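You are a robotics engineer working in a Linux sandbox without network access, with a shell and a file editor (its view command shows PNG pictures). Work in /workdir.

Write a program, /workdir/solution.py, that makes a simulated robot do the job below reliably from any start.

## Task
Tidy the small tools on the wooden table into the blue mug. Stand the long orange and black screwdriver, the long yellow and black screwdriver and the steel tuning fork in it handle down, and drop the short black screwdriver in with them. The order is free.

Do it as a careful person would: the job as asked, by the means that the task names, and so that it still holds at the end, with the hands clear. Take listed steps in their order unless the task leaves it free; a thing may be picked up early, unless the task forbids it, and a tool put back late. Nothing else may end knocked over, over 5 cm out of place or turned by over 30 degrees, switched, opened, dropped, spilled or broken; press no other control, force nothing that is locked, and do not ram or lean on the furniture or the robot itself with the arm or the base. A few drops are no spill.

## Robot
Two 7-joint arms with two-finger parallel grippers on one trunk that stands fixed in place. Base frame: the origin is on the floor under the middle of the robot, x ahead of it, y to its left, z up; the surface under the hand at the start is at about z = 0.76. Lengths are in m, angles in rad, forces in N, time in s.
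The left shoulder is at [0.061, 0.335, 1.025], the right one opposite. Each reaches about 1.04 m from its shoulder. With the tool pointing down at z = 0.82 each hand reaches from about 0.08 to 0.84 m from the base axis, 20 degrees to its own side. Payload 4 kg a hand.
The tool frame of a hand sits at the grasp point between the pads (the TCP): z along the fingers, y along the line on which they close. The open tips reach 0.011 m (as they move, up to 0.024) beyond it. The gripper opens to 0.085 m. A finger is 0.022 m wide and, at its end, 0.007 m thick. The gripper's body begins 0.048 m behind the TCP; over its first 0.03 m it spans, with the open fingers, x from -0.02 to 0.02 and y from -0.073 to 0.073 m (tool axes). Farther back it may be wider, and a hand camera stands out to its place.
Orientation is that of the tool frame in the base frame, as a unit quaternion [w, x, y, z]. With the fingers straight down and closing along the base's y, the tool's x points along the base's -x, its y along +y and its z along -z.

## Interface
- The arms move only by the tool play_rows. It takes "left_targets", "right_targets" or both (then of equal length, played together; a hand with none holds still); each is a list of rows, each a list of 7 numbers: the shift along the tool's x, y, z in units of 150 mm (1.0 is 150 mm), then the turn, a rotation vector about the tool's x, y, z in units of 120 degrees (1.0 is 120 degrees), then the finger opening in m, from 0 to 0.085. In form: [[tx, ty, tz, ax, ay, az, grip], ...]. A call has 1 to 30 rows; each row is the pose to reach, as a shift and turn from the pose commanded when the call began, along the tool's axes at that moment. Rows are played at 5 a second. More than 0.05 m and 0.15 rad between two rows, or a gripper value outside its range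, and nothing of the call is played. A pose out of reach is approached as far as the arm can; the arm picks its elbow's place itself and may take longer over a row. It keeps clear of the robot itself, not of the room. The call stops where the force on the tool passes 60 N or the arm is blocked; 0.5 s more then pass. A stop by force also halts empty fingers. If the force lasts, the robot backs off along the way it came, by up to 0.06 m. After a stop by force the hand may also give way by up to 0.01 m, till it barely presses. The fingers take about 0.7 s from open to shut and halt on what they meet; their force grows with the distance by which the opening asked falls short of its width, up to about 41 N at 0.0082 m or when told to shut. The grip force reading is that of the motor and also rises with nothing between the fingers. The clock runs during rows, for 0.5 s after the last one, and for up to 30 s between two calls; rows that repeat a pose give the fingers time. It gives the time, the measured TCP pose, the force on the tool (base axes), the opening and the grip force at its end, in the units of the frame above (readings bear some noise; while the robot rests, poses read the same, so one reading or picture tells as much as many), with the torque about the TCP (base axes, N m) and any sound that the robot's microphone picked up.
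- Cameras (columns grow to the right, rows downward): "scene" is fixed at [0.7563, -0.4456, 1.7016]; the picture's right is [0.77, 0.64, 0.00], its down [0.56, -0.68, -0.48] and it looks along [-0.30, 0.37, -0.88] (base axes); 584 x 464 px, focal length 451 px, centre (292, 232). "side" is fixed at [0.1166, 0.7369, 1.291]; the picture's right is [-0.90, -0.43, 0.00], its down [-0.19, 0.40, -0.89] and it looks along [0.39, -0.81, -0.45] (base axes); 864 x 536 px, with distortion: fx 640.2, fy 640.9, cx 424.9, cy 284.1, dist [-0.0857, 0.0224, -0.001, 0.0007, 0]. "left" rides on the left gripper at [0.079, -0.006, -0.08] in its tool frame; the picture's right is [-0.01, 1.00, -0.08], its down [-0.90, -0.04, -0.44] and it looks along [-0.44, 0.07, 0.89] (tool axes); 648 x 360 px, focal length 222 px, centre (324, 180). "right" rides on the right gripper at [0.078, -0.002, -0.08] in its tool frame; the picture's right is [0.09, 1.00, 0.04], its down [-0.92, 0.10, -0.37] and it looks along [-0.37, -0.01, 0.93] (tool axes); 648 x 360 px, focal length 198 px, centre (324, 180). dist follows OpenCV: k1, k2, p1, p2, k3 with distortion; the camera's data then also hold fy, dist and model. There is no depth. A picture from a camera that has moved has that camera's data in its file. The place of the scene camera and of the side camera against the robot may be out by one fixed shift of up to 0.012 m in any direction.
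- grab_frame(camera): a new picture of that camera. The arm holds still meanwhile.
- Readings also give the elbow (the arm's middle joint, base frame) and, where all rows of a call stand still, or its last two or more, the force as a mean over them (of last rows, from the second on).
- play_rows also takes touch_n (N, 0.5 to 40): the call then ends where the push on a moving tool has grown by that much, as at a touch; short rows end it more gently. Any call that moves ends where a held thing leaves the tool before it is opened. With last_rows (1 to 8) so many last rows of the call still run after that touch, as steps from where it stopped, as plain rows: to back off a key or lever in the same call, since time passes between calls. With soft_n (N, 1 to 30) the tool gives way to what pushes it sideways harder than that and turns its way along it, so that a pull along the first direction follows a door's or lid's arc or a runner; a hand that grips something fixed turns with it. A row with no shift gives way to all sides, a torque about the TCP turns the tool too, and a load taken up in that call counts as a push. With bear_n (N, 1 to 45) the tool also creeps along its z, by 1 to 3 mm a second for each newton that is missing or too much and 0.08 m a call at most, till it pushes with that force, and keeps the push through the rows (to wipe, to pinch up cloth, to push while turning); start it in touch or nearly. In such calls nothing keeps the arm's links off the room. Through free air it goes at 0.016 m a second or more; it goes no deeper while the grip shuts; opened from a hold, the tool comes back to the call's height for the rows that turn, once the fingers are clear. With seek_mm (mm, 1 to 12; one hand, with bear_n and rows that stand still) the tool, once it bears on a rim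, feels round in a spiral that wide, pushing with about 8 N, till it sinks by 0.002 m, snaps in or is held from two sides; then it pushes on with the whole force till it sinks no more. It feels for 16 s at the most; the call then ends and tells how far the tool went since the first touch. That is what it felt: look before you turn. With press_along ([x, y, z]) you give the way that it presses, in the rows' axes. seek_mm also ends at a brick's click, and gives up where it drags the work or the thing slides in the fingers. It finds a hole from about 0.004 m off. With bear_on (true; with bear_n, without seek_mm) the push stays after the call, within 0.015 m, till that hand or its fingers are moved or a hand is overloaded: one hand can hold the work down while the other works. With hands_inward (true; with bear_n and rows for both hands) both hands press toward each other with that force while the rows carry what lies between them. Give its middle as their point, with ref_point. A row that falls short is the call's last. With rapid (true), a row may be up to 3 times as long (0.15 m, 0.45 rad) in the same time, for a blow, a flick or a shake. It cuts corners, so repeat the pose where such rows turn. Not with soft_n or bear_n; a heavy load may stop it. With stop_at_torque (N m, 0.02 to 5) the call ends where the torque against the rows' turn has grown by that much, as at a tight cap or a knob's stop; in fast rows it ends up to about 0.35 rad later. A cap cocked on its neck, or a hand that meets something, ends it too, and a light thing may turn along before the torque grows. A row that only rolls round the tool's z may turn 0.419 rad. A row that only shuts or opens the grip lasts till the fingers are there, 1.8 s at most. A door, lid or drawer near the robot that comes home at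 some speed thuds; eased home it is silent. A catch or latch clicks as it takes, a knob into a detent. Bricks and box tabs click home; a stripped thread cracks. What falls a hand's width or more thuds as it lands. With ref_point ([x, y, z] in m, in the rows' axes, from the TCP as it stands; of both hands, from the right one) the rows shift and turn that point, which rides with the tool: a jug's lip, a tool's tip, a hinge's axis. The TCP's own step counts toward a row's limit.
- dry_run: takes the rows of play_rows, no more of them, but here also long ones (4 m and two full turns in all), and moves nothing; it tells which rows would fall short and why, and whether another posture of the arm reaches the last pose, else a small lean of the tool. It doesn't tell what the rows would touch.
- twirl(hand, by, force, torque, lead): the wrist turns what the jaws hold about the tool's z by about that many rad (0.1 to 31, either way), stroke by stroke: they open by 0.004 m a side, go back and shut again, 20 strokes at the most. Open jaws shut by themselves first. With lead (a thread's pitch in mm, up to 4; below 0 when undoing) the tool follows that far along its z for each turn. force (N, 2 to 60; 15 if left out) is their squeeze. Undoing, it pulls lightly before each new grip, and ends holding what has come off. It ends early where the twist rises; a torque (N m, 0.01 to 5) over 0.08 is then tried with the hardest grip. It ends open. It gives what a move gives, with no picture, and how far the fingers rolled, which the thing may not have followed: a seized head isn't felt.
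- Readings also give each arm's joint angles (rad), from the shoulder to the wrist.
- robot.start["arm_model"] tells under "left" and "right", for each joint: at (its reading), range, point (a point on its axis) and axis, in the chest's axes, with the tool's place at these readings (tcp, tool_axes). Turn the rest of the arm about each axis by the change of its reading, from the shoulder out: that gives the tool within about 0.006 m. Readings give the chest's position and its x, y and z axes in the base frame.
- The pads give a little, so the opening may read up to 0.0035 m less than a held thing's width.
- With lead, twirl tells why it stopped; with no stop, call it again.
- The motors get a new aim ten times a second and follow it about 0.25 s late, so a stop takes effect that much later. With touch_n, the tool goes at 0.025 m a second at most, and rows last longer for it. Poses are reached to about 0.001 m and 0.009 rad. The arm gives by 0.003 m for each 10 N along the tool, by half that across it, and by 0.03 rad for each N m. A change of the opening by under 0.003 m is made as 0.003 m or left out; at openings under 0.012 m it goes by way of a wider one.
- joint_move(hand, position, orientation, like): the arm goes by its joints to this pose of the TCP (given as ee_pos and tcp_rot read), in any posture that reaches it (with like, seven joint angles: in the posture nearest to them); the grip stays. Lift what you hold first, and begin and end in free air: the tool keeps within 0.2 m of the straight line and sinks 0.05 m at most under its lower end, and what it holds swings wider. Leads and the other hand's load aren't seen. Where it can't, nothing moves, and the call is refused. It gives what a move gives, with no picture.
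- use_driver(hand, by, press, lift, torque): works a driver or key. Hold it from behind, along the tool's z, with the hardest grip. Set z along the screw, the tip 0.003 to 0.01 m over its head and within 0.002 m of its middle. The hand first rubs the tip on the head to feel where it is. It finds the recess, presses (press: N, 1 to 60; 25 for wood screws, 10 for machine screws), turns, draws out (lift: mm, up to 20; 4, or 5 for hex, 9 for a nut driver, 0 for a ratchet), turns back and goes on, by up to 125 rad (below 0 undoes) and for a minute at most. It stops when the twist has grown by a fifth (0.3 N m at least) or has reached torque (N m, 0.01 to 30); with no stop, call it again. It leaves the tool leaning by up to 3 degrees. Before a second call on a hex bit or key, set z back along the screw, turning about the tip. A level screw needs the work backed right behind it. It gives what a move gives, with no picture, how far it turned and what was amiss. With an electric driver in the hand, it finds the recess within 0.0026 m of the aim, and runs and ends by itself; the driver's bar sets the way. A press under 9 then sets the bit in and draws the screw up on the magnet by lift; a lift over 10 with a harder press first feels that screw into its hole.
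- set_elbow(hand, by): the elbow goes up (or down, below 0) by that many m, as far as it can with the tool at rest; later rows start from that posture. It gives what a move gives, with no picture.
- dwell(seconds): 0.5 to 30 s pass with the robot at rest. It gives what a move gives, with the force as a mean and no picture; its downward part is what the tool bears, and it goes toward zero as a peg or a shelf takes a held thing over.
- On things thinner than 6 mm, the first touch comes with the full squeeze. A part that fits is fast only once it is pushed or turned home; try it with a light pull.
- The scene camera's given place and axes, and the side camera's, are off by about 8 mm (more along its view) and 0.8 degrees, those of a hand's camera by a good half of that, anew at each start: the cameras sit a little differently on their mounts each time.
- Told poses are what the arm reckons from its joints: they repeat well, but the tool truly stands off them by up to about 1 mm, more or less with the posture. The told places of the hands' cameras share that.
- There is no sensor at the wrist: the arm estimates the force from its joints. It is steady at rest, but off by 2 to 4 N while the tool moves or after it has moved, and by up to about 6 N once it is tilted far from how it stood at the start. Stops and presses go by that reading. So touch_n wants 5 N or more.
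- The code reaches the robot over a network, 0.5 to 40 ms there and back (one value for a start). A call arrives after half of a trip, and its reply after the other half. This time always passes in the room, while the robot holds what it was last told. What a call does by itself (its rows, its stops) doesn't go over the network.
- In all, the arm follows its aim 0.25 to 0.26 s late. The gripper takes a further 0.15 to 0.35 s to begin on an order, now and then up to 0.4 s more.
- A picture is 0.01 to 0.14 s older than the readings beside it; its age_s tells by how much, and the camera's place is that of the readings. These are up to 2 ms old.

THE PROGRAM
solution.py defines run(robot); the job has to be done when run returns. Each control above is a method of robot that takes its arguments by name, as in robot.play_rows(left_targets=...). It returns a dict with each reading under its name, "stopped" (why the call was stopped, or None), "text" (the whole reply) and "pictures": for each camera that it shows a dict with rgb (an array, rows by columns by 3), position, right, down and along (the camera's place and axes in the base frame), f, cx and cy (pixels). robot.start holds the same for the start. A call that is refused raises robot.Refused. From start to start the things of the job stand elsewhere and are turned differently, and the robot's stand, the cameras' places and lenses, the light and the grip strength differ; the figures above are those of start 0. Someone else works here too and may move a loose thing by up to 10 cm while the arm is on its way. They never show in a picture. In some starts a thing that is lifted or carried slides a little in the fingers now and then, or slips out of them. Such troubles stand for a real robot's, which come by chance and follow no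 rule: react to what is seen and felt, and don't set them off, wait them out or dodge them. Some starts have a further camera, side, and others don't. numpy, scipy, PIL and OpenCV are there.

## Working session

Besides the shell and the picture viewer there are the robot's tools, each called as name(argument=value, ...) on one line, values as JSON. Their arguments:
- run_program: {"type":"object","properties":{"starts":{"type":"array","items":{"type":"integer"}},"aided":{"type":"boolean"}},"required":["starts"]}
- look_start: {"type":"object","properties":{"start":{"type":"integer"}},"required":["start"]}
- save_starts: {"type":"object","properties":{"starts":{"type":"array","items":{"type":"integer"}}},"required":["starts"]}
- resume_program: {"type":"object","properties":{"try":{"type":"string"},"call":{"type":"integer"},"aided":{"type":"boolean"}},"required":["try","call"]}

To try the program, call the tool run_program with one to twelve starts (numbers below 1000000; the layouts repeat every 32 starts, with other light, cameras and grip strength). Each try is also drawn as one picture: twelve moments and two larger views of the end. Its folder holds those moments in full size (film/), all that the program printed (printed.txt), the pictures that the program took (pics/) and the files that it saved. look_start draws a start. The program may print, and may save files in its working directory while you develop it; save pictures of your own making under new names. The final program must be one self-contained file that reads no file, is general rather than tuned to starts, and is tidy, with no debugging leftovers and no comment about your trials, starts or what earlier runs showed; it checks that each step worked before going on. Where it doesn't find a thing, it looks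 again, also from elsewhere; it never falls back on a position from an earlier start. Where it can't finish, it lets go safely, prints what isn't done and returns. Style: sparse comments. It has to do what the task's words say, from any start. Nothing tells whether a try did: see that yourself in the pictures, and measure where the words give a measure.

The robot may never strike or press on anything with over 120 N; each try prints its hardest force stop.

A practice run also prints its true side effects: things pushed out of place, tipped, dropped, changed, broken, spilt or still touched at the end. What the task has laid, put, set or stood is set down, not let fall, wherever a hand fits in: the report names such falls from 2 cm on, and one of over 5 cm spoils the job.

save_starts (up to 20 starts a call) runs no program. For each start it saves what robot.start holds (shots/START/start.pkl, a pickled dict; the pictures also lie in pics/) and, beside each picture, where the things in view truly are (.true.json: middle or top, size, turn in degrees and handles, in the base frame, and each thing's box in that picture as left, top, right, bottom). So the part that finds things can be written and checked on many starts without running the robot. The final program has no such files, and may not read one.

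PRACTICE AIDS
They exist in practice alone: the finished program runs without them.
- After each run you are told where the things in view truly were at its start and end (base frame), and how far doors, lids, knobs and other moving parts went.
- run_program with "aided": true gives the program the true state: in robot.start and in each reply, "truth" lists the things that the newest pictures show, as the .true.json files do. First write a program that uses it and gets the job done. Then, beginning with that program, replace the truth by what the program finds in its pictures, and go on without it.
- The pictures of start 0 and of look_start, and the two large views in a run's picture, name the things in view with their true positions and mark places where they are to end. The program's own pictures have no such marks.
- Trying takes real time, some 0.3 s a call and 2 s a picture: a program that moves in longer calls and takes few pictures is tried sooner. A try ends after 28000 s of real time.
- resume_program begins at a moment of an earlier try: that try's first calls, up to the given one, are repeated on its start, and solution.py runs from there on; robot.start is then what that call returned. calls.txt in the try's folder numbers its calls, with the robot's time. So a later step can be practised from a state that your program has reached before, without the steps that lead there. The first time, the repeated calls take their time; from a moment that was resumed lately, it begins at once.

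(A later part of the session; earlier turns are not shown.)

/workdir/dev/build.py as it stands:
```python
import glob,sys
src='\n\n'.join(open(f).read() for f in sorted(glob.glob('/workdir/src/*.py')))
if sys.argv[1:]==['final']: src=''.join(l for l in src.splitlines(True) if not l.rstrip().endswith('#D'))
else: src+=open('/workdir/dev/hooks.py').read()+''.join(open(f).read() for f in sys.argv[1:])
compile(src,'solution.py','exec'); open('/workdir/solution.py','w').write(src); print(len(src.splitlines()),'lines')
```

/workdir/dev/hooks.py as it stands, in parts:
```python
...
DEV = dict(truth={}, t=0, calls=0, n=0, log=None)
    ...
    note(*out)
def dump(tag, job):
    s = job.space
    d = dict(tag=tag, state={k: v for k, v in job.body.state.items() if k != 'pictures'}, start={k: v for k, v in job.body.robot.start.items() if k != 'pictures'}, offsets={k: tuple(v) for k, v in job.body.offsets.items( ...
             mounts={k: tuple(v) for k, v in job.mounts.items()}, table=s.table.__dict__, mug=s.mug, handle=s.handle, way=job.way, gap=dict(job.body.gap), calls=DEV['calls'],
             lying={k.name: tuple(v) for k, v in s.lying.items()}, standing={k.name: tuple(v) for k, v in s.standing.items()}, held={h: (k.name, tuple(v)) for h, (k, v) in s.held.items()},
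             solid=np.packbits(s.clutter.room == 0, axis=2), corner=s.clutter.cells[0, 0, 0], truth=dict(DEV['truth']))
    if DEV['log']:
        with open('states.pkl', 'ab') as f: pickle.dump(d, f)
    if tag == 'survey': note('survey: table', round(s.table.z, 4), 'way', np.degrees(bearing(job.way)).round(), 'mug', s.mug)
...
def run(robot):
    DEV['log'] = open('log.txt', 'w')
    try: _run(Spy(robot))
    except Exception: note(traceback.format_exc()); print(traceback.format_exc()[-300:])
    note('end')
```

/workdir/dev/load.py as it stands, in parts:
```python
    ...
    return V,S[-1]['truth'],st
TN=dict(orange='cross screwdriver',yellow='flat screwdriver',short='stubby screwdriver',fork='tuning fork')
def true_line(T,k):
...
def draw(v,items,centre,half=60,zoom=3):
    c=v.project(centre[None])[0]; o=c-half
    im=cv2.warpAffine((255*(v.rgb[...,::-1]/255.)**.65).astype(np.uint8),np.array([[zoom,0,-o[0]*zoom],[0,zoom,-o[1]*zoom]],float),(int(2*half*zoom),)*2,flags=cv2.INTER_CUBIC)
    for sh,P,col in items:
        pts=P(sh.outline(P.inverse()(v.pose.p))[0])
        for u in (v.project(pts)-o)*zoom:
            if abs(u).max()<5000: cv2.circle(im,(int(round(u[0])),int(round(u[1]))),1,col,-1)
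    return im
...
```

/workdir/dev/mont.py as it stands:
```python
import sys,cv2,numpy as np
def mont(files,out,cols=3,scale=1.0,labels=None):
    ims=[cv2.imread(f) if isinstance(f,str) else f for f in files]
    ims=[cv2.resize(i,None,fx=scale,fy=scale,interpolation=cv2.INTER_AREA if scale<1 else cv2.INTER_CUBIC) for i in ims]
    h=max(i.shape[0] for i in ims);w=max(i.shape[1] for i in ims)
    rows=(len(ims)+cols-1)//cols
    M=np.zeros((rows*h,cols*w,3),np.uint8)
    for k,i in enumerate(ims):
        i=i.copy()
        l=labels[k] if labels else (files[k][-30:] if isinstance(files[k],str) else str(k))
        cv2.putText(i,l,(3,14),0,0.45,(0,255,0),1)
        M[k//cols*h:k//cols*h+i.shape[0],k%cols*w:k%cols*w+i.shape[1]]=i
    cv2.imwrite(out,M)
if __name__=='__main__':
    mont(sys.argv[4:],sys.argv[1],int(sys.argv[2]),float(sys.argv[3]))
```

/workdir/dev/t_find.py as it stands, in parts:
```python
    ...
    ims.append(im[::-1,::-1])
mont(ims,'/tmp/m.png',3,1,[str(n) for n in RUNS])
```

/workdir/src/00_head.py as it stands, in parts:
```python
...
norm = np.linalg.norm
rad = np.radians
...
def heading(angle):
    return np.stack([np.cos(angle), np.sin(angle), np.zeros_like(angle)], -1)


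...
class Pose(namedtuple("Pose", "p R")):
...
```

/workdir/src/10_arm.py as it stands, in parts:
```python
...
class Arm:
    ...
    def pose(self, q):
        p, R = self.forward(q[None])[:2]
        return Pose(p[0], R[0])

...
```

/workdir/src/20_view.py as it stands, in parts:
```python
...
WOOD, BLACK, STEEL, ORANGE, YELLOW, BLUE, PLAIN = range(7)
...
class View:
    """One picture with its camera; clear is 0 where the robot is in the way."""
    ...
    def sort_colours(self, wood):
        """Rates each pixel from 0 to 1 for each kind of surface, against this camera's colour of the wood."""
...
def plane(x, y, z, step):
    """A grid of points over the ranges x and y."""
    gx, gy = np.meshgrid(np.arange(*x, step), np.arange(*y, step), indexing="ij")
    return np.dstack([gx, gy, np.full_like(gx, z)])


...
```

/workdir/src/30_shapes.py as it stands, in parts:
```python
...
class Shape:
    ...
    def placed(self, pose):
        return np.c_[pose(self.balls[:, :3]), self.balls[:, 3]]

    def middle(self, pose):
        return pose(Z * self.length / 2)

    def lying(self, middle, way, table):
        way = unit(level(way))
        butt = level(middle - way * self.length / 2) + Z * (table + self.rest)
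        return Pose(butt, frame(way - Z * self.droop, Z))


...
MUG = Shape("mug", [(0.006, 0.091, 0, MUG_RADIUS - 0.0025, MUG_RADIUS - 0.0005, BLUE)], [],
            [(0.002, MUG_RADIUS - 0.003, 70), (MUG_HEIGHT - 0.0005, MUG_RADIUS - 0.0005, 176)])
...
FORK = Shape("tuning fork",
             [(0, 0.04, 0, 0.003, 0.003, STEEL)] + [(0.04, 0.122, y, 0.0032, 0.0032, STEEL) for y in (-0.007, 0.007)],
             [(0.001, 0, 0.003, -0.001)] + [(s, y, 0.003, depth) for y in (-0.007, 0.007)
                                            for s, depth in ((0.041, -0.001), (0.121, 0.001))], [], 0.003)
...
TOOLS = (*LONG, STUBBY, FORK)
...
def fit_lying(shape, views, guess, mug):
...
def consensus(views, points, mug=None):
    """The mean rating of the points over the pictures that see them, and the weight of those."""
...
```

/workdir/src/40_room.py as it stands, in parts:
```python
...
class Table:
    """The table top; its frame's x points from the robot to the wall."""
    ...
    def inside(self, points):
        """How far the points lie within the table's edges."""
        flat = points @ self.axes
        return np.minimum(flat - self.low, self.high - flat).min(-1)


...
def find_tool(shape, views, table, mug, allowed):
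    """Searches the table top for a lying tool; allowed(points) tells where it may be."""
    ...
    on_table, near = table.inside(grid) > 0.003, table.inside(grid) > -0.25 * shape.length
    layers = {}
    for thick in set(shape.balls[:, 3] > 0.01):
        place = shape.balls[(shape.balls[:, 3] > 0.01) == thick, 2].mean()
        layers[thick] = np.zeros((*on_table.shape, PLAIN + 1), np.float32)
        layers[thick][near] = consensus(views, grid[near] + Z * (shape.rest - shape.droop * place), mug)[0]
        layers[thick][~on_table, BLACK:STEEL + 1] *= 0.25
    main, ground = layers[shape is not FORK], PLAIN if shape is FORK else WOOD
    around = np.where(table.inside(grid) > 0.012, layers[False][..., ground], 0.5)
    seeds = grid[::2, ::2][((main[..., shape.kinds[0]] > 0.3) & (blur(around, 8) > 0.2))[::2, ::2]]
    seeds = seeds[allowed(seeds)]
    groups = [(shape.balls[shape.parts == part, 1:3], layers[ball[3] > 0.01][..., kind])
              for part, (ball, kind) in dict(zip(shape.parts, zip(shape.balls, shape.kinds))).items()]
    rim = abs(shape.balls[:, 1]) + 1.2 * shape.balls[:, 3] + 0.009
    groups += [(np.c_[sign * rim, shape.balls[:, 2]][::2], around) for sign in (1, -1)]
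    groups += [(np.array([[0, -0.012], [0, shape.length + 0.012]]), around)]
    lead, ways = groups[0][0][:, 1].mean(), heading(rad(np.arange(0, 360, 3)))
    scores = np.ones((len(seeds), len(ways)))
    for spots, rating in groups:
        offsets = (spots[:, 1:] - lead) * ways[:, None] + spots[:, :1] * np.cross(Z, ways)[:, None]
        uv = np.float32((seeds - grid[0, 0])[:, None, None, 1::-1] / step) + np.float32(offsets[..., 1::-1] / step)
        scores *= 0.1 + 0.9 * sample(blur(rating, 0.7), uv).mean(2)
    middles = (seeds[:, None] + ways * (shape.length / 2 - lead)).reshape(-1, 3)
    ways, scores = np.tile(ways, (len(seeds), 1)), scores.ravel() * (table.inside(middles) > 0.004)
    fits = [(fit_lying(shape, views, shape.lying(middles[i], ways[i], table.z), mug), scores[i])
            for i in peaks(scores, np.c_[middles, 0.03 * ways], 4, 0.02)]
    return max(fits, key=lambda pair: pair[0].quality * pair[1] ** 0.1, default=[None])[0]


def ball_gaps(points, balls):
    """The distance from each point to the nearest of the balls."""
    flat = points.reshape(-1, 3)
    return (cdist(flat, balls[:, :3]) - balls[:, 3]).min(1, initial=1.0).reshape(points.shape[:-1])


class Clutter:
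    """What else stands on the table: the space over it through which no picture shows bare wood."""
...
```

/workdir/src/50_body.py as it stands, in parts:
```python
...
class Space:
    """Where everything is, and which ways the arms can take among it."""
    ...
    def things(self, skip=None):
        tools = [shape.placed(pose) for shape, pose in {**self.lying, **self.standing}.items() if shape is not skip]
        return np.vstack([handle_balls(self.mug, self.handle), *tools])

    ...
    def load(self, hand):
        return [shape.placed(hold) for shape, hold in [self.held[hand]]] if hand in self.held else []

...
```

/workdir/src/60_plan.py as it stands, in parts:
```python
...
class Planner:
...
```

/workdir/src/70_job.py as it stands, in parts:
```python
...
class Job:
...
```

```bash
cd /workdir && for s in 0 1 13; do echo == $s; grep -v '^ ' runs/018_start$s/log.txt | cut -c1-230; done
```

```text
== 0
[16 14s] ways [16.017  66.1002 13.0237 72.6492 64.9668 11.818  10.123  10.1154 10.9916 11.2647 10.4703 10.0641  9.8884]
[16 14s] survey: table 0.7591 way 90.0 mug [0.5638 0.0938 0.7591]
[16 14s] pick tuning fork right 4.06 [-1.  0.  0.]
[22 49s] #1 hover tuning q 0.45 seen 0.82 d [ 0.1  1.7 -5.4] [ 1.7 -0.  -0. ] ERR [167.3  62.8  -0.6]
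[25 50s] #2 near tuning q 0.44 seen 1.09 d [ 0.3 -5.3 -4.6] [-0.9 -0.1  0. ] ERR [162.9  67.3  -0.4]
[30 54s] takes [('right', 1.7), ('right', 1.7), ('right', 1.8), ('right', 1.8), ('right', 2.2), ('right', 2.2), ('right', 2.4), ('right', 2.4)]
[30 54s] pick tuning fork right 1.66 [-0.9962 -0.0872  0.    ]
[35 66s] #3 hover tuning q 0.62 seen 0.95 d [-0.3 -9.6 -4.6] [-4.4  0.1 -0. ] ERR [ 426.2 -124.    -1. ]
[38 69s] #4 near tuning q 0.58 seen 1.07 d [-0.2  0.3  3.4] [ 0.1 -0.  -0. ] ERR [ 427.  -127.3   -1.2]
[40 72s] at [0.0002 0.0001 0.    ] [0.0, -2.1, 3.7]
[41 74s] width 0.0061 [-1.5, -2.7, 4.4] [0.0601 0.0003 0.0228] [-1.     -0.0012  0.    ]
[48 90s] pick tuning fork right 2.06 [-1.  0.  0.]
[55 102s] #5 hover tuning q 0.55 seen 0.85 d [-0.1 -5.   4.1] [ 1.4  0.  -0. ] ERR [316.7 -26.7  -1. ]
[58 104s] #6 near tuning q 0.47 seen 1.12 d [-0.7  0.1 -2.4] [-0.1  0.2  0. ] ERR [318.6 -25.3  -1.5]
[60 107s] touch [-0.0004 -0.0003  0.0179] [1.0, -2.0, -0.8]
[61 108s] at [-0.0007 -0.0007  0.0211] [0.7, -1.8, -1.1]
[62 109s] width 0.0 [0.8, -2.3, 5.7] [-0.1099  0.0012  0.0452] [ 1.     -0.0034  0.0033]
[74 130s] #7 held tuning q 0.18 seen 1.50 d [15.1  1.5 11.8] [ 0.4 -6.4  0. ] ERR [221.9 113.6 185.2]
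[74 130s] #8 mug mug q 0.88 seen 0.58 d [-0.2  1.5  0.3] [0. 0. 0.] ERR [ 1.3  0.7 -0.7]
[76 138s] down True [ 0.0001 -0.0009  0.0042] [-1.3, 0.9, 2.8] 0.0
[76 138s]   TRUE mug [0. 0. 0.] 0
[78 141s]   TRUE mug [0. 0. 0.] 0
[83 145s] #9 mug mug q 0.82 seen 1.31 d [-0.7 -0.9  0. ] [0. 0. 0.] ERR [ 0.5  0.1 -0.9]
[83 145s] #10 standing tuning q 0.28 seen 1.09 d [ 1.4 20.7  3.1] [  8.1   5.  -14.7] ERR [232.2 196.6  65.5] AT [[18, -19, 25], [23, -8, 98]]
[83 145s]   TRUE mug [0. 0. 0.] 0
[83 145s] pick orange screwdriver right 1.56 [-0.9848 -0.1736  0.    ]
[94 170s] #11 hover orange q 0.88 seen 0.94 d [-0.1  0.2 -0.6] [0.2 0.1 0. ] handle,centre in fit [ 1.5  0.2 47.8] [  4.5   0.6 104. ]
[97 172s] #12 near orange q 0.85 seen 1.05 d [ 0.5  0.  -1.1] [-0.1 -0.1  0. ] handle,centre in fit [ 1.1  0.1 48.9] [  4.2   0.5 105.1]
[99 175s] at [-0.0002 -0.0006  0.    ] [0.4, -1.9, -0.2]
[100 176s] width 0.0061 [0.5, -1.4, -0.3] [-0.1258  0.0009  0.0182] [ 1.     -0.0021 -0.0025]
[112 205s] #13 held orange q 0.86 seen 1.01 d [0.2 0.7 1.5] [ 0.2  0.3 -0. ] handle,centre in fit [ 0.2 -0.6 47.6] [  3.8  -2.1 103.7]
[112 205s] #14 mug mug q 0.86 seen 0.59 d [ 1.3 -0.6  0.3] [0. 0. 0.] ERR [ 1.8 -0.5 -0.6]
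[112 205s] #15 standing tuning q 0.36 seen 0.34 d [-1.6  6.5 -8.1] [  1.3  -1.5 -26.6] ERR [239.6 198.   58.3] AT [[19, -25, 18], [26, -14, 91]]
[114 213s] down False [-0.0004 -0.0005 -0.0003] [-2.7, 1.0, 3.4] 0.0061
[114 213s]   TRUE mug [0. 0. 0.] 0 | cros [ 1 16 52] [ -2  20 108] 94
[116 215s]   TRUE mug [0. 0. 0.] 0 | cros [ 1 14 52] [ -3  16 108] 93
[121 219s] #16 mug mug q 0.79 seen 1.14 d [-1.4  0.1  0.4] [0. 0. 0.] ERR [ 0.3 -0.4 -0.5]
[121 219s] #17 standing tuning q 0.36 seen 0.75 d [2.  2.  0.3] [ -2.6  -1.5 -19.8] ERR [242.7 194.2  59.5] AT [[15, -28, 19], [22, -20, 92]]
[121 219s] #18 standing orange q 0.73 seen 0.93 d [ 0.1 -1.4 -1.3] [-2.7  0.5  0. ] handle,centre in fit [ 0.3 -0.  48.3] [  2.8  -1.4 104.4] AT [[2, 16, 21], [1, 16, 95]]
[121 219s]   TRUE mug [0. 0. 0.] 0 | cros [ 1 15 52] [ -2  16 108] 93
[121 219s] pick yellow screwdriver right 1.52 [-0.9698  0.171  -0.1736]
[129 240s] #19 hover yellow q 0.01 seen 1.02 d [ 0.4 21.2  2.6] [ 6.2 -0.1 -0.3] handle,centre in fit [  13.2 -165.7  272.1] [  13.9 -105.7  279.6]
[134 243s] pick yellow screwdriver right 1.57 [-1.  0.  0.]
[138 250s] #20 hover yellow q 0.82 seen 1.01 d [ 0.   1.4 -0.2] [ 2.7 -0.   0. ] handle,centre in fit [ 1.3 -0.4 47.1] [  4.7   1.1 107.4]
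[141 252s] #21 near yellow q 0.84 seen 1.13 d [-0.4  0.1  0.3] [0.1 0.  0. ] handle,centre in fit [ 1.7 -0.5 46.8] [  5.    1.1 107.1]
[143 255s] at [-0.0007 -0.0007 -0.0004] [2.1, -2.6, 0.0]
[144 257s] width 0.0061 [1.3, -2.8, -0.3] [-0.1256 -0.0003  0.0169] [ 1.      0.0015 -0.0036]
[155 281s] #22 held yellow q 0.82 seen 1.24 d [-0.5  0.7  0.6] [ 0.1  0.5 -0. ] handle,centre in fit [ 1.3 -0.9 47. ] [  4.8   0.6 107.2]
[155 281s] #23 mug mug q 0.80 seen 0.60 d [ 0.8  0.6 -0.1] [0. 0. 0.] ERR [ 1.1  0.2 -1. ]
[155 281s] #24 standing tuning q 0.34 seen 0.74 d [ 0.3 -5.5  4.5] [-6.7 -2.5  7.2] ERR [245.3 194.6  63.7] AT [[19, -25, 23], [19, -24, 97]]
[155 281s] #25 standing orange q 0.91 seen 0.57 d [-0.1  1.3  0.5] [ 0.5 -0.1 -0. ] handle,centre in fit [ 0.6 -0.9 47.9] [  3.2  -1.8 103.9] AT [[1, 16, 21], [1, 16, 95]]
[157 288s] down True [-0.0003 -0.0017  0.0097] [-2.7, -0.3, 0.5] 0.0061
[157 288s]   TRUE mug [1. 0. 0.] 0 | cros [ 1 16 52] [ -2  20 108] 93 | flat [ -2 -18  62] [ -5 -22 123] 93
[159 291s]   TRUE mug [1. 0. 0.] 0 | cros [ 0 15 52] [ -3  18 108] 93 | flat [ -1 -19  53] [ -4 -21 113] 93
[164 295s] #26 mug mug q 0.75 seen 1.19 d [ 0.2 -0.7  0. ] [0. 0. 0.] ERR [ 0.4 -0.8 -0.9]
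[164 295s] #27 standing tuning q 0.31 seen 1.07 d [0.7 0.8 8. ] [ 0.6  0.5 -1.1] ERR [244.2 193.9  71.7] AT [[19, -24, 31], [20, -23, 105]]
[164 295s] #28 standing orange q 0.78 seen 1.04 d [-0.1 -0.4  0.1] [ 0.1 -0.  -0. ] handle,centre in fit [ 0.7  0.5 47.8] [  3.4  -2.3 103.8] AT [[2, 16, 21], [2, 16, 95]]
[164 295s] #29 standing yellow q 0.66 seen 1.12 d [ 0.6 -0.   2.6] [ 0.8  0.5 -0. ] handle,centre in fit [ 1.4  1.  45.3] [  3.9   1.5 105.4] AT [[2, -16, 25], [1, -18, 99]]
[164 295s]   TRUE mug [1. 0. 0.] 0 | cros [ 0 15 52] [ -3  18 108] 93 | flat [ -1 -19  53] [ -4 -21 113] 93
[164 295s] takes [('right', 0.1), ('right', 0.1), ('left', 0.1), ('left', 0.1), ('left', 0.2), ('left', 0.2), ('right', 0.2), ('right', 0.2)]
[164 295s] Traceback (most recent call last):
<run_path>.Setback: no hand can get at the short screwdriver

[164 295s] end
== 1
[16 14s] ways [216.8038 216.8038 216.8038  63.8758  11.1253  10.6749   8.6753   8.0207   8.2069   8.401    8.6423   9.027    9.9911]
[16 14s] survey: table 0.7553 way 15.0 mug [0.7274 0.1431 0.7553]
[16 14s] pick tuning fork left 2.1 [-1.  0.  0.]
[23 59s] #1 hover tuning q 0.73 seen 0.90 d [ 0.2  0.2 -0.4] [-0.8 -0.1 -0. ] ERR [-0.5  0.9  0.3]
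[26 61s] #2 near tuning q 0.77 seen 1.00 d [-0.4  1.9  0.5] [1.2 0.1 0. ] ERR [ 23.9 -11.7   0.1]
[28 65s] touch [-0.0006  0.0006 -0.0016] [-0.2, 0.8, 0.4]
[29 65s] at [-0.0002  0.0002  0.001 ] [0.3, 0.0, -0.7]
[30 67s] width 0.0 [0.3, -0.1, -0.7] [-0.1103 -0.0002  0.0215] [ 1.     -0.0014  0.0067]
[40 93s] #3 held tuning q 0.32 seen 0.73 d [-1.  -1.3 -1.8] [-0.3  1.2  0. ] ERR [359.9  41.6 172.4]
[40 93s] #4 mug mug q 0.85 seen 0.40 d [-0.9  0.4 -0.1] [0. 0. 0.] ERR [-1.3  0.7  0.2]
[42 101s] down False [-0.0008  0.0004 -0.0027] [-1.5, 0.2, -1.7] 0.0
[42 101s]   TRUE mug [0. 0. 0.] 0
[44 103s]   TRUE mug [0. 0. 0.] 0
[49 107s] #5 mug mug q 0.86 seen 1.18 d [1.2 0.5 0.9] [0. 0. 0.] ERR [-0.1  1.2  1.1]
[49 107s] #6 standing tuning q 0.24 seen 1.03 d [-10.7   4.4   2.8] [ -5.6   5.8 -17.4] ERR [443.5  54.1  65.3] AT [[27, -6, 23], [29, -12, 97]]
[49 107s]   TRUE mug [0. 0. 0.] 0
[49 107s] pick orange screwdriver left 0.8 [-0.9848  0.     -0.1736]
[57 130s] #7 hover orange q 0.87 seen 1.01 d [0.1 0.  1.1] [0.1 0.  0. ] handle,centre in fit [ 0.3 -0.2 45.8] [  3.3  -0.5 102. ]
[60 131s] #8 near orange q 0.87 seen 1.00 d [-1.1  0.1 -1.9] [ 0.   0.3 -0. ] handle,centre in fit [ 1.1 -0.4 47.7] [  3.8  -0.6 103.9]
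[62 134s] at [-0.0005 -0.0003 -0.0009] [0.6, 0.1, -0.7]
[63 136s] width 0.006 [0.1, 0.2, -0.6] [-0.125   0.0001  0.038 ] [ 0.9851  0.0002 -0.172 ]
[64 138s] STOPPED play_rows stopped in row 9 (left hand): the held thing left the tool; the commanded pose is now the measured o
[64 138s] Traceback (most recent call last):
<run_path>.Setback: stopped in row 9 (left hand): the held thing left the tool; the commanded pose is now the measured one

[64 138s] end
== 13
[16 14s] ways [67.0681 66.0858 66.6411 65.3136  9.2988  8.7426  8.6434  9.0216  9.2134  9.5041  9.1637  8.8157  8.9718]
[16 14s] survey: table 0.7631 way 0.0 mug [0.6296 0.0448 0.7631]
[16 14s] pick tuning fork right 2.18 [-1.  0.  0.]
[23 57s] #1 hover tuning q 0.92 seen 1.16 d [ 0.2 -2.4  0. ] [-0. -0.  0.] ERR [ 2.2 -1.4  0.1]
[26 59s] #2 near tuning q 0.10 seen 0.62 d [ 0.2 39.   3.5] [ 6.8 -0.  -0. ] ERR [-56.4  63.8   0.3]
[31 62s] pick tuning fork right 2.22 [-1.  0.  0.]
[35 66s] #3 hover tuning q 0.92 seen 1.17 d [ 0.  -2.8  0.3] [ 0. -0. -0.] ERR [ 2.7 -1.1  0.3]
[38 68s] #4 near tuning q 0.85 seen 1.13 d [ 0.1 -0.2 -0.2] [ 0.1 -0.  -0. ] ERR [ 3.1 -1.1  0.4]
[40 72s] touch [ 0.0002 -0.0003 -0.0016] [0.0, 0.1, 1.3]
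[41 72s] at [ 0.0003 -0.0002  0.0005] [-0.8, -0.2, -0.8]
[42 74s] width 0.0199 [-0.9, -0.3, -0.9] [-0.11    0.0004  0.0218] [ 1.      0.0003 -0.0018]
[51 97s] #5 held tuning q 0.49 seen 1.47 d [-6.   0.1 -2.3] [-0.   2.1  0. ] ERR [ 0.2 -0.  -0.5]
[51 97s] #6 mug mug q 0.75 seen 0.72 d [0.2 0.1 0.3] [0. 0. 0.] ERR [0.5 0.8 0.4]
[53 105s] down True [-0.0007  0.0002  0.003 ] [0.5, 0.5, -1.6] 0.0199
[53 105s]   TRUE mug [0. 0. 0.] 0 | tuni [26  1 68] 84
[55 108s]   TRUE mug [0. 0. 0.] 0 | tuni [27  1 68] 82
[60 112s] #7 mug mug q 0.86 seen 1.30 d [ 0.2 -0.9  0.4] [0. 0. 0.] ERR [ 0.8 -0.1  0.5]
[60 112s] #8 standing tuning q 0.71 seen 1.12 d [-1.1  0.6  3.3] [-0.   0.3  1.9] ERR [ 0.4 -0.8  1.7] AT [[20, 0, 25], [30, 0, 98]]
[60 112s]   TRUE mug [0. 0. 0.] 0 | tuni [27  1 68] 82
[60 112s] pick orange screwdriver right 0.78 [-0.9848  0.     -0.1736]
[67 129s] #9 hover orange q 0.85 seen 1.17 d [-0.3 -0.2  0.7] [0.  0.1 0. ] handle,centre in fit [ 0.6  0.  47.1] [  4.5  -0.5 103.6]
[70 131s] #10 near orange q 0.85 seen 1.06 d [-0.3  0.6 -1.2] [0.1 0.1 0. ] handle,centre in fit [ 0.8 -0.6 48.3] [  4.6  -1.  104.7]
[72 134s] at [0.0011 0.0003 0.0001] [0.7, 0.3, -0.1]
[73 136s] width 0.006 [0.5, -0.5, -0.2] [-0.124  -0.0001  0.0385] [ 0.9855  0.0008 -0.1699]
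[76 146s] Traceback (most recent call last):
<run_path>.Setback: no clear way for the arm

[76 146s] end
```

View /workdir/runs/018_start0/film.png

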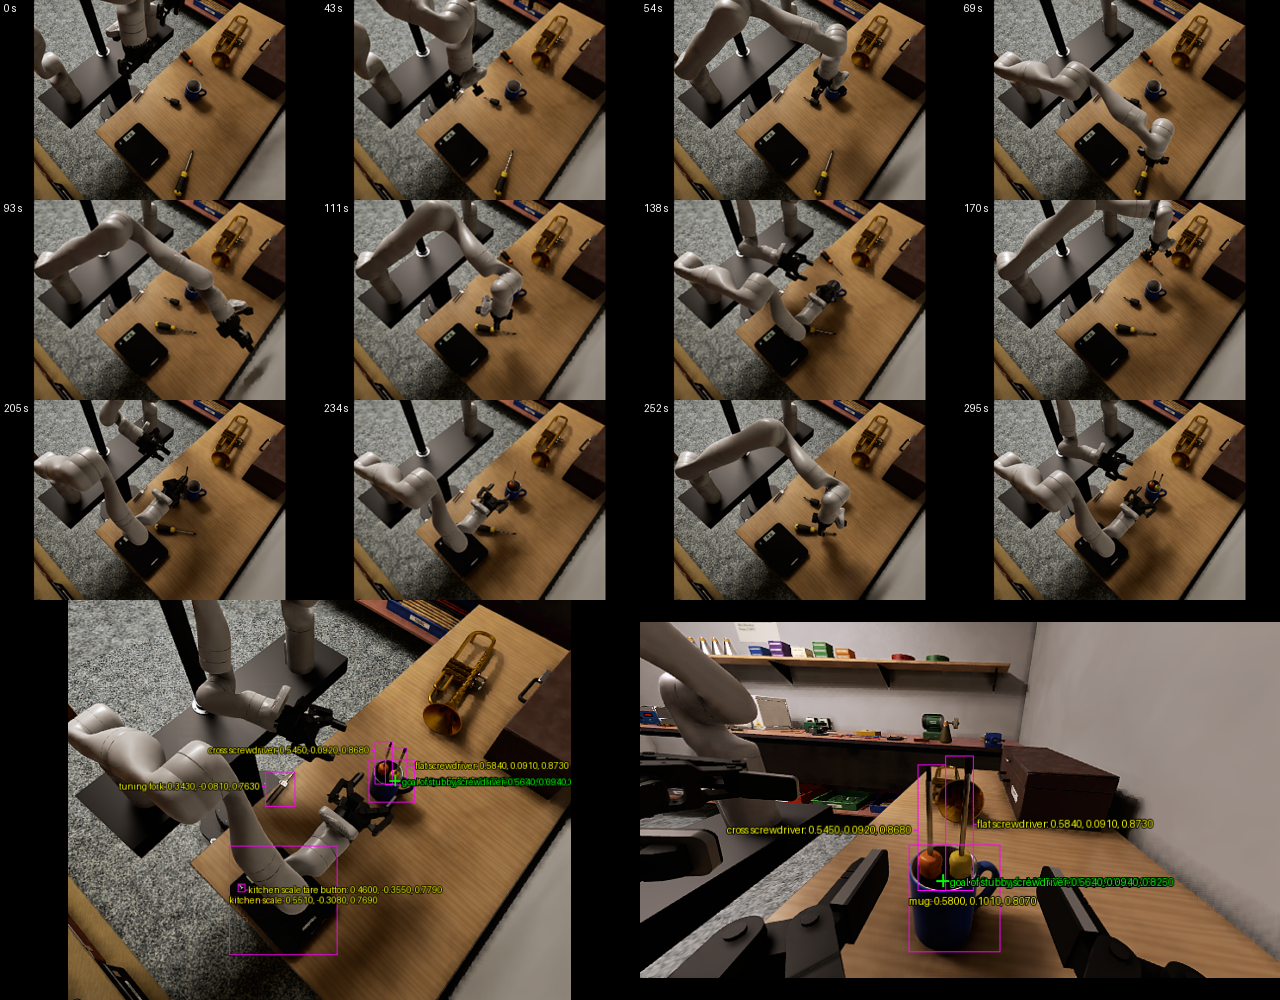

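```bash
cd /workdir && cat >> dev/load.py <<'EOF'

def note(*a): print(*a)
def check(*a): pass
def report(*a): pass
def dump(*a): pass
def unpickle_all(p):
    out=[]
    try:
        with open(p,'rb') as f:
            while True: out.append(pickle.load(f))
    except (EOFError,FileNotFoundError): return out
SH={s.name:s for s in (*TOOLS,MUG)}
TRUE={'orange screwdriver': 'cross screwdriver', 'yellow screwdriver': 'flat screwdriver', 'short screwdriver': 'stubby screwdriver', 'tuning fork': 'tuning fork', 'mug': 'mug'}
class Run:
    def __init__(s,name):
        s.d='/workdir/runs/'+name
        s.raw={v[0]:v for v in unpickle_all(s.d+'/views.pkl')}; s.states=unpickle_all(s.d+'/states.pkl'); s.checks={c['n']:c for c in unpickle_all(s.d+'/checks.pkl')}
    def view(s,ident):
        _,cam,meta,png,balls=s.raw[ident]; st=s.states[0]
        v=View(cam,dict(meta,rgb=cv2.imdecode(png,1)),balls,Pose(*st['offsets'][cam])); v.sort_colours(st['woods'][cam]); v.ident=ident; return v
    def survey(s): return [s.view(i) for i in s.raw if int(i.split('_')[0])<=s.states[0]['calls']]
    def views(s,n): return [s.view(i) for i in s.checks[n]['views']]
    def job(s,k=0):
        st=s.states[k]
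        class R: start=st['start']
        j=Job(R); b=j.body; b.state=st['state']; b.offsets={k:Pose(*v) for k,v in st['offsets'].items()}; b.woods=st['woods']; b.gap=st['gap']
        j.mounts=b.mounts={k:Pose(*v) for k,v in st['mounts'].items()}
        t=Table.__new__(Table); t.__dict__.update(st['table']); sp=j.space=Space(b,t,st['mug'],st['handle'])
        sp.lying={SH[k]:Pose(*v) for k,v in st['lying'].items()}; sp.standing={SH[k]:Pose(*v) for k,v in st['standing'].items()}; sp.held={h:(SH[k],Pose(*v)) for h,(k,v) in st['held'].items()}
        c=sp.clutter=Clutter.__new__(Clutter); c.room=ndimage.distance_transform_edt(~np.unpackbits(st['solid'],axis=2)[...,:45].astype(bool),.01); c.cells=st['corner'][None,None,None]
        j.planner=Planner(sp); j.way=st['way']; return j
    def show(s,ns,half=None,zoom=None,cols=6,out='/tmp/m.png'):
        ims=[]
        for n in ns:
            c=s.checks[n]; sh=SH[c['shape']]; P=Pose(*c['found'][0])
            for v in s.views(n):
                h=half or max(20,.62*max(sh.length,.13)*v.f[0]/norm(v.pose.p-sh.middle(P)))
                im=cv2.resize(draw(v,[(sh,P,(0,255,0))],sh.middle(P),h,130/h),(260,260))
                cv2.putText(im,f"#{n} {v.ident} {c['found'][1]:.2f}",(2,12),0,.45,(0,255,255)); ims.append(im)
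        grid(ims,cols,out)
def grid(ims,cols,out='/tmp/m.png'):
    cols=min(cols,len(ims)); H=max(i.shape[0] for i in ims); W=max(i.shape[1] for i in ims); o=np.zeros((H*-(-len(ims)//cols),W*cols,3),np.uint8)
    for k,i in enumerate(ims): o[k//cols*H:,k%cols*W:][:i.shape[0],:i.shape[1]]=i
    cv2.imwrite(out,o)
EOF
cat > /tmp/a.py <<'EOF'
exec(open('/workdir/dev/load.py').read())
r=Run('018_start0'); j=r.job(); V=r.survey(); T=r.states[0]['truth']
print(j.space.table.__dict__)
for s,p in j.space.lying.items(): print(s.name,s.middle(p),T[TRUE[s.name]]['centre'], j.space.table.inside(np.array(T[TRUE[s.name]]['centre'])))
t=T['tuning fork']; P=FORK.lying(np.array(t['centre']),heading(rad(t['yaw'])),j.space.table.z)
f=fit_lying(FORK,V,P,j.space.mug); print(f.quality)
grid([draw(v,[(FORK,f.pose,(0,255,0))] if k%2 else [],FORK.middle(P),65,2) for k,v in enumerate(V)],5)
EOF
python3 /tmp/a.py
```

```text
{'z': 0.7590689834917531, 'axes': array([[ 0.999,  0.052],
       [-0.052,  0.999],
       [ 0.   ,  0.   ]]), 'low': array([ 0.332, -0.368]), 'high': array([0.966, 1.315])}
orange screwdriver [0.44  0.274 0.771] [0.441, 0.273, 0.775] 0.0941079087724434
yellow screwdriver [ 0.776 -0.257  0.77 ] [0.775, -0.257, 0.775] 0.15200899504417667
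short screwdriver [ 0.502 -0.01   0.772] [0.502, -0.011, 0.776] 0.16988772196546847
tuning fork [ 0.516 -0.019  0.762] [0.343, -0.081, 0.763] 0.014769142876497277
0.729227194746715
```

View /tmp/m.png

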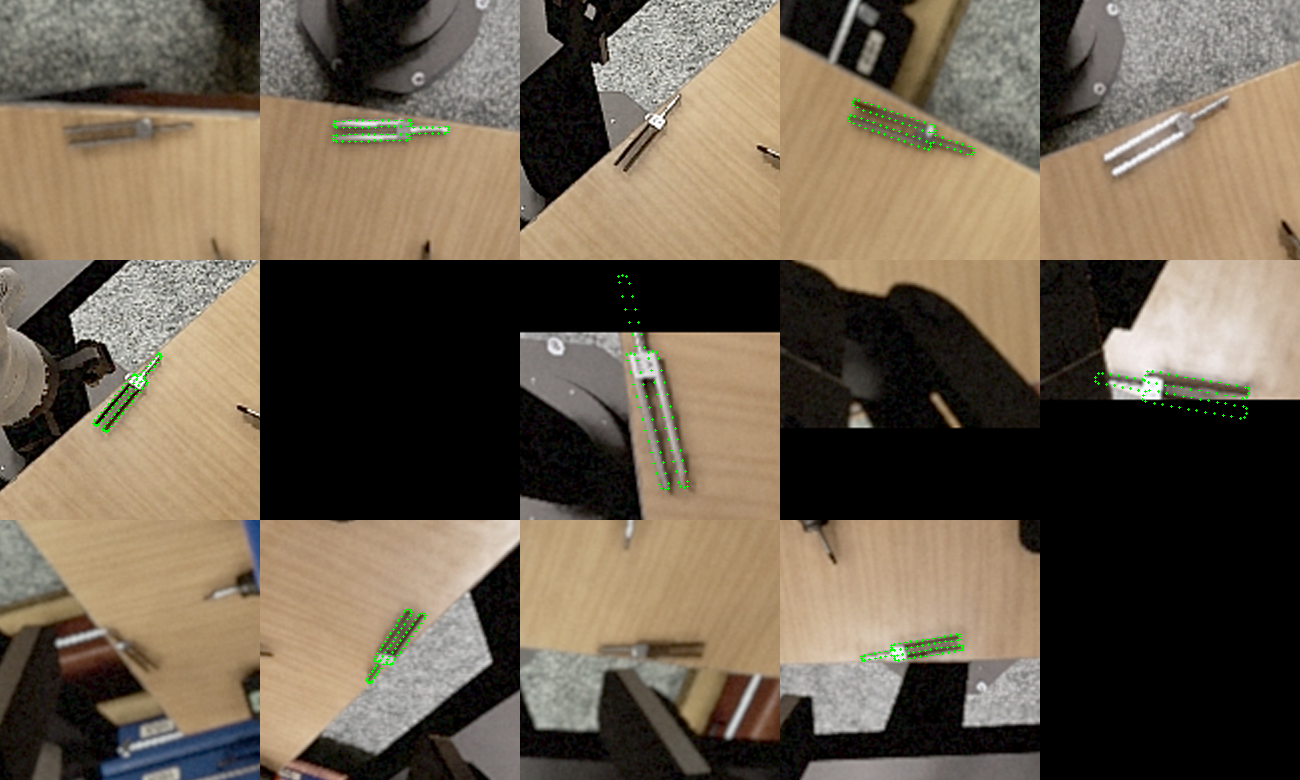

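```bash
cd /workdir && cat > /tmp/a.py <<'EOF'
exec(open('/workdir/dev/load.py').read())
r=Run('018_start0'); j=r.job(); V=r.survey(); T=r.states[0]['truth']; table=j.space.table; mug=j.space.mug
g=plane((.28,.6),(-.2,.1),table.z+.003,.002)
k=consensus(V,g,mug)[0]
ims=[cv2.resize(np.uint8(255*np.clip(np.dstack([k[...,c]]*2+[np.maximum(k[...,c],.4*(table.inside(g)<.003))]),0,1)),None,fx=3,fy=3,interpolation=0) for c in (WOOD,STEEL,PLAIN)]
grid(ims,3)
_p=peaks
def peaks(s,p,c,a):
    for i in _p(s,p,12,a): print(s[i],p[i]); yield i
find_tool(FORK,V,table,mug,lambda p: ball_gaps(p,j.space.things(FORK))>.004)
EOF
python3 /tmp/a.py
```

```text
0.2752315889161491 [ 0.521 -0.014  0.759  0.03   0.002  0.   ]
0.21455097705067752 [0.608 0.366 0.759 0.03  0.005 0.   ]
0.2124521739150118 [ 0.515 -0.016  0.759 -0.03   0.003  0.   ]
0.18882059256747416 [ 0.769 -0.219  0.759  0.009 -0.029  0.   ]
0.18773293878944292 [ 0.612  0.366  0.759 -0.03  -0.005  0.   ]
0.18674860603243726 [ 0.802 -0.294  0.759 -0.016  0.025  0.   ]
0.18080256279711251 [ 0.495  0.5    0.759 -0.006  0.029  0.   ]
0.17872084979339284 [ 0.344 -0.085  0.759  0.003 -0.03   0.   ]
0.17250569510447578 [ 0.78  -0.283  0.759  0.     0.03   0.   ]
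0.1720168842536545 [ 0.428  0.284  0.759  0.026 -0.015  0.   ]
0.16920973858096278 [ 0.496  0.511  0.759 -0.    -0.03   0.   ]
0.16615152170734201 [ 0.426  0.279  0.759 -0.028  0.011  0.   ]
```

View /tmp/m.png

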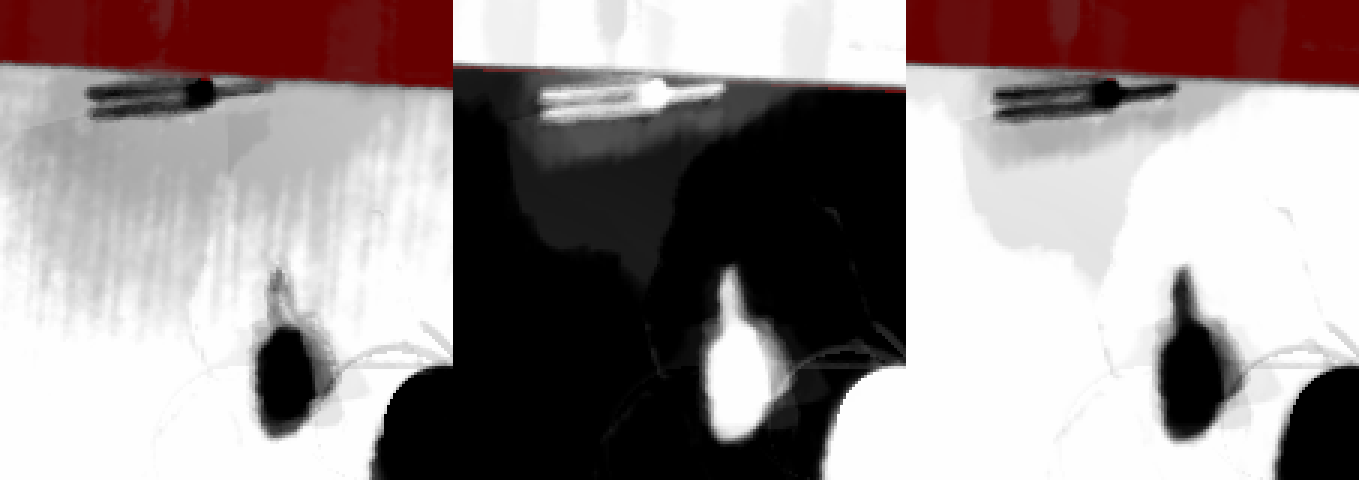

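```bash
cd /workdir && python3 - <<'EOF'
import re
p='src/40_room.py'; s=open(p).read()
s=s.replace("layers[False][..., ground], 0.5)","layers[False][..., ground], 0.7)")
old=s[s.index("    fits = [(fit_lying(shape, views, shape.lying(middles[i]"):s.index("def ball_gaps")]
new='''
    def fits_in(pose):
        return allowed(shape.placed(pose)[:, :3]).mean() > 0.8

    guesses = ((shape.lying(middles[i], ways[i], table.z), scores[i])
               for i in peaks(scores, np.c_[middles, 0.03 * ways], 30, 0.02))
    fits = [(fit_lying(shape, views, guess, mug), score)
            for guess, score in itertools.islice((pair for pair in guesses if fits_in(pair[0])), 6)]
    note('  candidates', shape.name, [(round(f.quality, 2), round(f.seen, 1), round(s, 2), fits_in(f.pose)) for f, s in fits])  #D
    return max(((found, score) for found, score in fits if fits_in(found.pose)),
               key=lambda pair: pair[0].quality * pair[1] ** 0.1, default=[None])[0]


'''
s=s.replace(old,new); open(p,'w').write(s)
p='dev/hooks.py'; s=open(p).read()
s=s.replace("def dump(tag, job):\n","def dump(tag, job):\n    DEV['job'] = job\n")
s=s.replace("    note('end')","    if 'job' in DEV: dump('end', DEV['job'])\n    note('end')")
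s=s.replace("print(traceback.format_exc()[-300:])","print(traceback.format_exc()[-100:])")
open(p,'w').write(s)
EOF
python3 dev/build.py
```

```text
1339 lines
```

run_program(starts=[0,2,13], aided=true)

```text
start 0: the program ran to its end; ended at 235 s after 124 calls; force stops 0; side effects: none; picture: runs/019_start0/film.png
truly, at the start (base frame, m): cross screwdriver middle [0.441, 0.273, 0.775], turned -16.0 degrees; mug middle [0.579, 0.101, 0.807], turned 21.0 degrees; flat screwdriver middle [0.775, -0.257, 0.775], turned 106.0 degrees; tuning fork middle [0.343, -0.081, 0.763], turned -85.0 degrees; stubby screwdriver middle [0.502, -0.011, 0.776], turned -169.0 degrees; kitchen scale tare button middle [0.46, -0.355, 0.779], slid to -0.0 (shut 0.0, open 0.002); kitchen scale middle [0.551, -0.308, 0.769], turned -95.0 degrees
truly, at the end (base frame, m): cross screwdriver middle [0.544, 0.093, 0.868], turned -107.0 degrees; mug middle [0.579, 0.101, 0.807], turned 22.0 degrees; flat screwdriver middle [0.582, 0.088, 0.873], turned -54.0 degrees; tuning fork middle [0.364, -0.172, 0.763], turned -79.0 degrees; stubby screwdriver middle [0.502, -0.011, 0.776], turned -169.0 degrees; kitchen scale middle [0.551, -0.308, 0.769], turned -95.0 degrees; kitchen scale tare button middle [0.46, -0.355, 0.779], slid to -0.0 (shut 0.0, open 0.002)
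truly, parts that move: kitchen scale tare button slides from 0 (shut) to 2 (open) mm: -0 at the start, -0 to -0 on the way, -0 at the end; trumpet third valve slides from 0 (shut) to 15 (open) mm: -0 at the start, -0 to -0 on the way, -0 at the end; trumpet second valve slides from 0 (shut) to 15 (open) mm: -0 at the start, -0 to -0 on the way, -0 at the end; trumpet first valve slides from 0 (shut) to 15 (open) mm: -0 at the start, -0 to -0 on the way, -0 at the end
"no hand can get at the {shape.name}")
<run_path>.Setback: no hand can get at the short screwdriver

start 2: the program ran to its end; ended at 231 s after 115 calls; force stops 0; side effects: none; picture: runs/019_start2/film.png
truly, at the start (base frame, m): cross screwdriver middle [0.49, 0.159, 0.771], turned 41.0 degrees; mug middle [0.827, -0.037, 0.803], turned -135.0 degrees; flat screwdriver middle [0.717, -0.155, 0.771], turned 170.0 degrees; tuning fork middle [0.587, 0.037, 0.758], turned 168.0 degrees; stubby screwdriver middle [0.526, -0.135, 0.772], turned 100.0 degrees; kitchen scale tare button middle [0.516, -0.341, 0.774], slid to -0.0 (shut 0.0, open 0.002); kitchen scale middle [0.603, -0.286, 0.764], turned -90.0 degrees
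truly, at the end (base frame, m): cross screwdriver middle [0.838, -0.003, 0.864], turned 134.0 degrees; mug middle [0.827, -0.037, 0.803], turned -135.0 degrees; flat screwdriver middle [0.836, -0.043, 0.869], turned -152.0 degrees; tuning fork middle [0.866, -0.025, 0.823], turned 2.0 degrees; stubby screwdriver middle [0.526, -0.135, 0.772], turned 100.0 degrees; kitchen scale middle [0.603, -0.286, 0.764], turned -90.0 degrees
truly, parts that move: kitchen scale tare button slides from 0 (shut) to 2 (open) mm: -0 at the start, -0 to -0 on the way, -0 at the end; trumpet third valve slides from 0 (shut) to 15 (open) mm: -0 at the start, -0 to -0 on the way, -0 at the end; trumpet second valve slides from 0 (shut) to 15 (open) mm: -0 at the start, -0 to -0 on the way, -0 at the end; trumpet first valve slides from 0 (shut) to 15 (open) mm: -0 at the start, -0 to -0 on the way, -0 at the end; trumpet case lid turns from 0 (shut) to 92 (open) degrees: -0 at the start, -0 to -0 on the way, -0 at the end
"no hand can get at the {shape.name}")
<run_path>.Setback: no hand can get at the short screwdriver

start 13: the program ran to its end; ended at 132 s after 62 calls; force stops 0; side effects: none; picture: runs/019_start13/film.png
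truly, at the start (base frame, m): cross screwdriver middle [0.503, 0.18, 0.779], turned -172.0 degrees; mug middle [0.644, 0.054, 0.811], turned 34.0 degrees; flat screwdriver middle [0.886, -0.206, 0.779], turned -89.0 degrees; tuning fork middle [0.449, -0.145, 0.766], turned -122.0 degrees; stubby screwdriver middle [0.728, -0.114, 0.78], turned -45.0 degrees; trumpet middle [0.385, 0.513, 0.821], turned -62.0 degrees; kitchen scale tare button middle [0.585, -0.375, 0.782], slid to -0.0 (shut 0.0, open 0.002); kitchen scale middle [0.664, -0.31, 0.772], turned -83.0 degrees
truly, at the end (base frame, m): cross screwdriver middle [0.412, 0.236, 0.779], turned -139.0 degrees; mug middle [0.644, 0.054, 0.811], turned 34.0 degrees; flat screwdriver middle [0.886, -0.206, 0.779], turned -89.0 degrees; tuning fork middle [0.655, 0.047, 0.831], turned 0.0 degrees; stubby screwdriver middle [0.728, -0.114, 0.78], turned -45.0 degrees; trumpet middle [0.385, 0.513, 0.821], turned -62.0 degrees; trumpet third valve middle [0.436, 0.535, 0.787], slid to -0.0 (shut 0.0, open 0.015)
truly, parts that move: kitchen scale tare button slides from 0 (shut) to 2 (open) mm: -0 at the start, -0 to -0 on the way, -0 at the end; trumpet third valve slides from 0 (shut) to 15 (open) mm: -0 at the start, -0 to -0 on the way, -0 at the end; trumpet second valve slides from 0 (shut) to 15 (open) mm: -0 at the start, -0 to -0 on the way, -0 at the end; trumpet first valve slides from 0 (shut) to 15 (open) mm: -0 at the start, -0 to -0 on the way, -0 at the end; trumpet case lid turns from 0 (shut) to 92 (open) degrees: -0 at the start, -0 to -0 on the way, -0 at the end
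ped in row 9 (right hand): the held thing left the tool; the commanded pose is now the measured one
```

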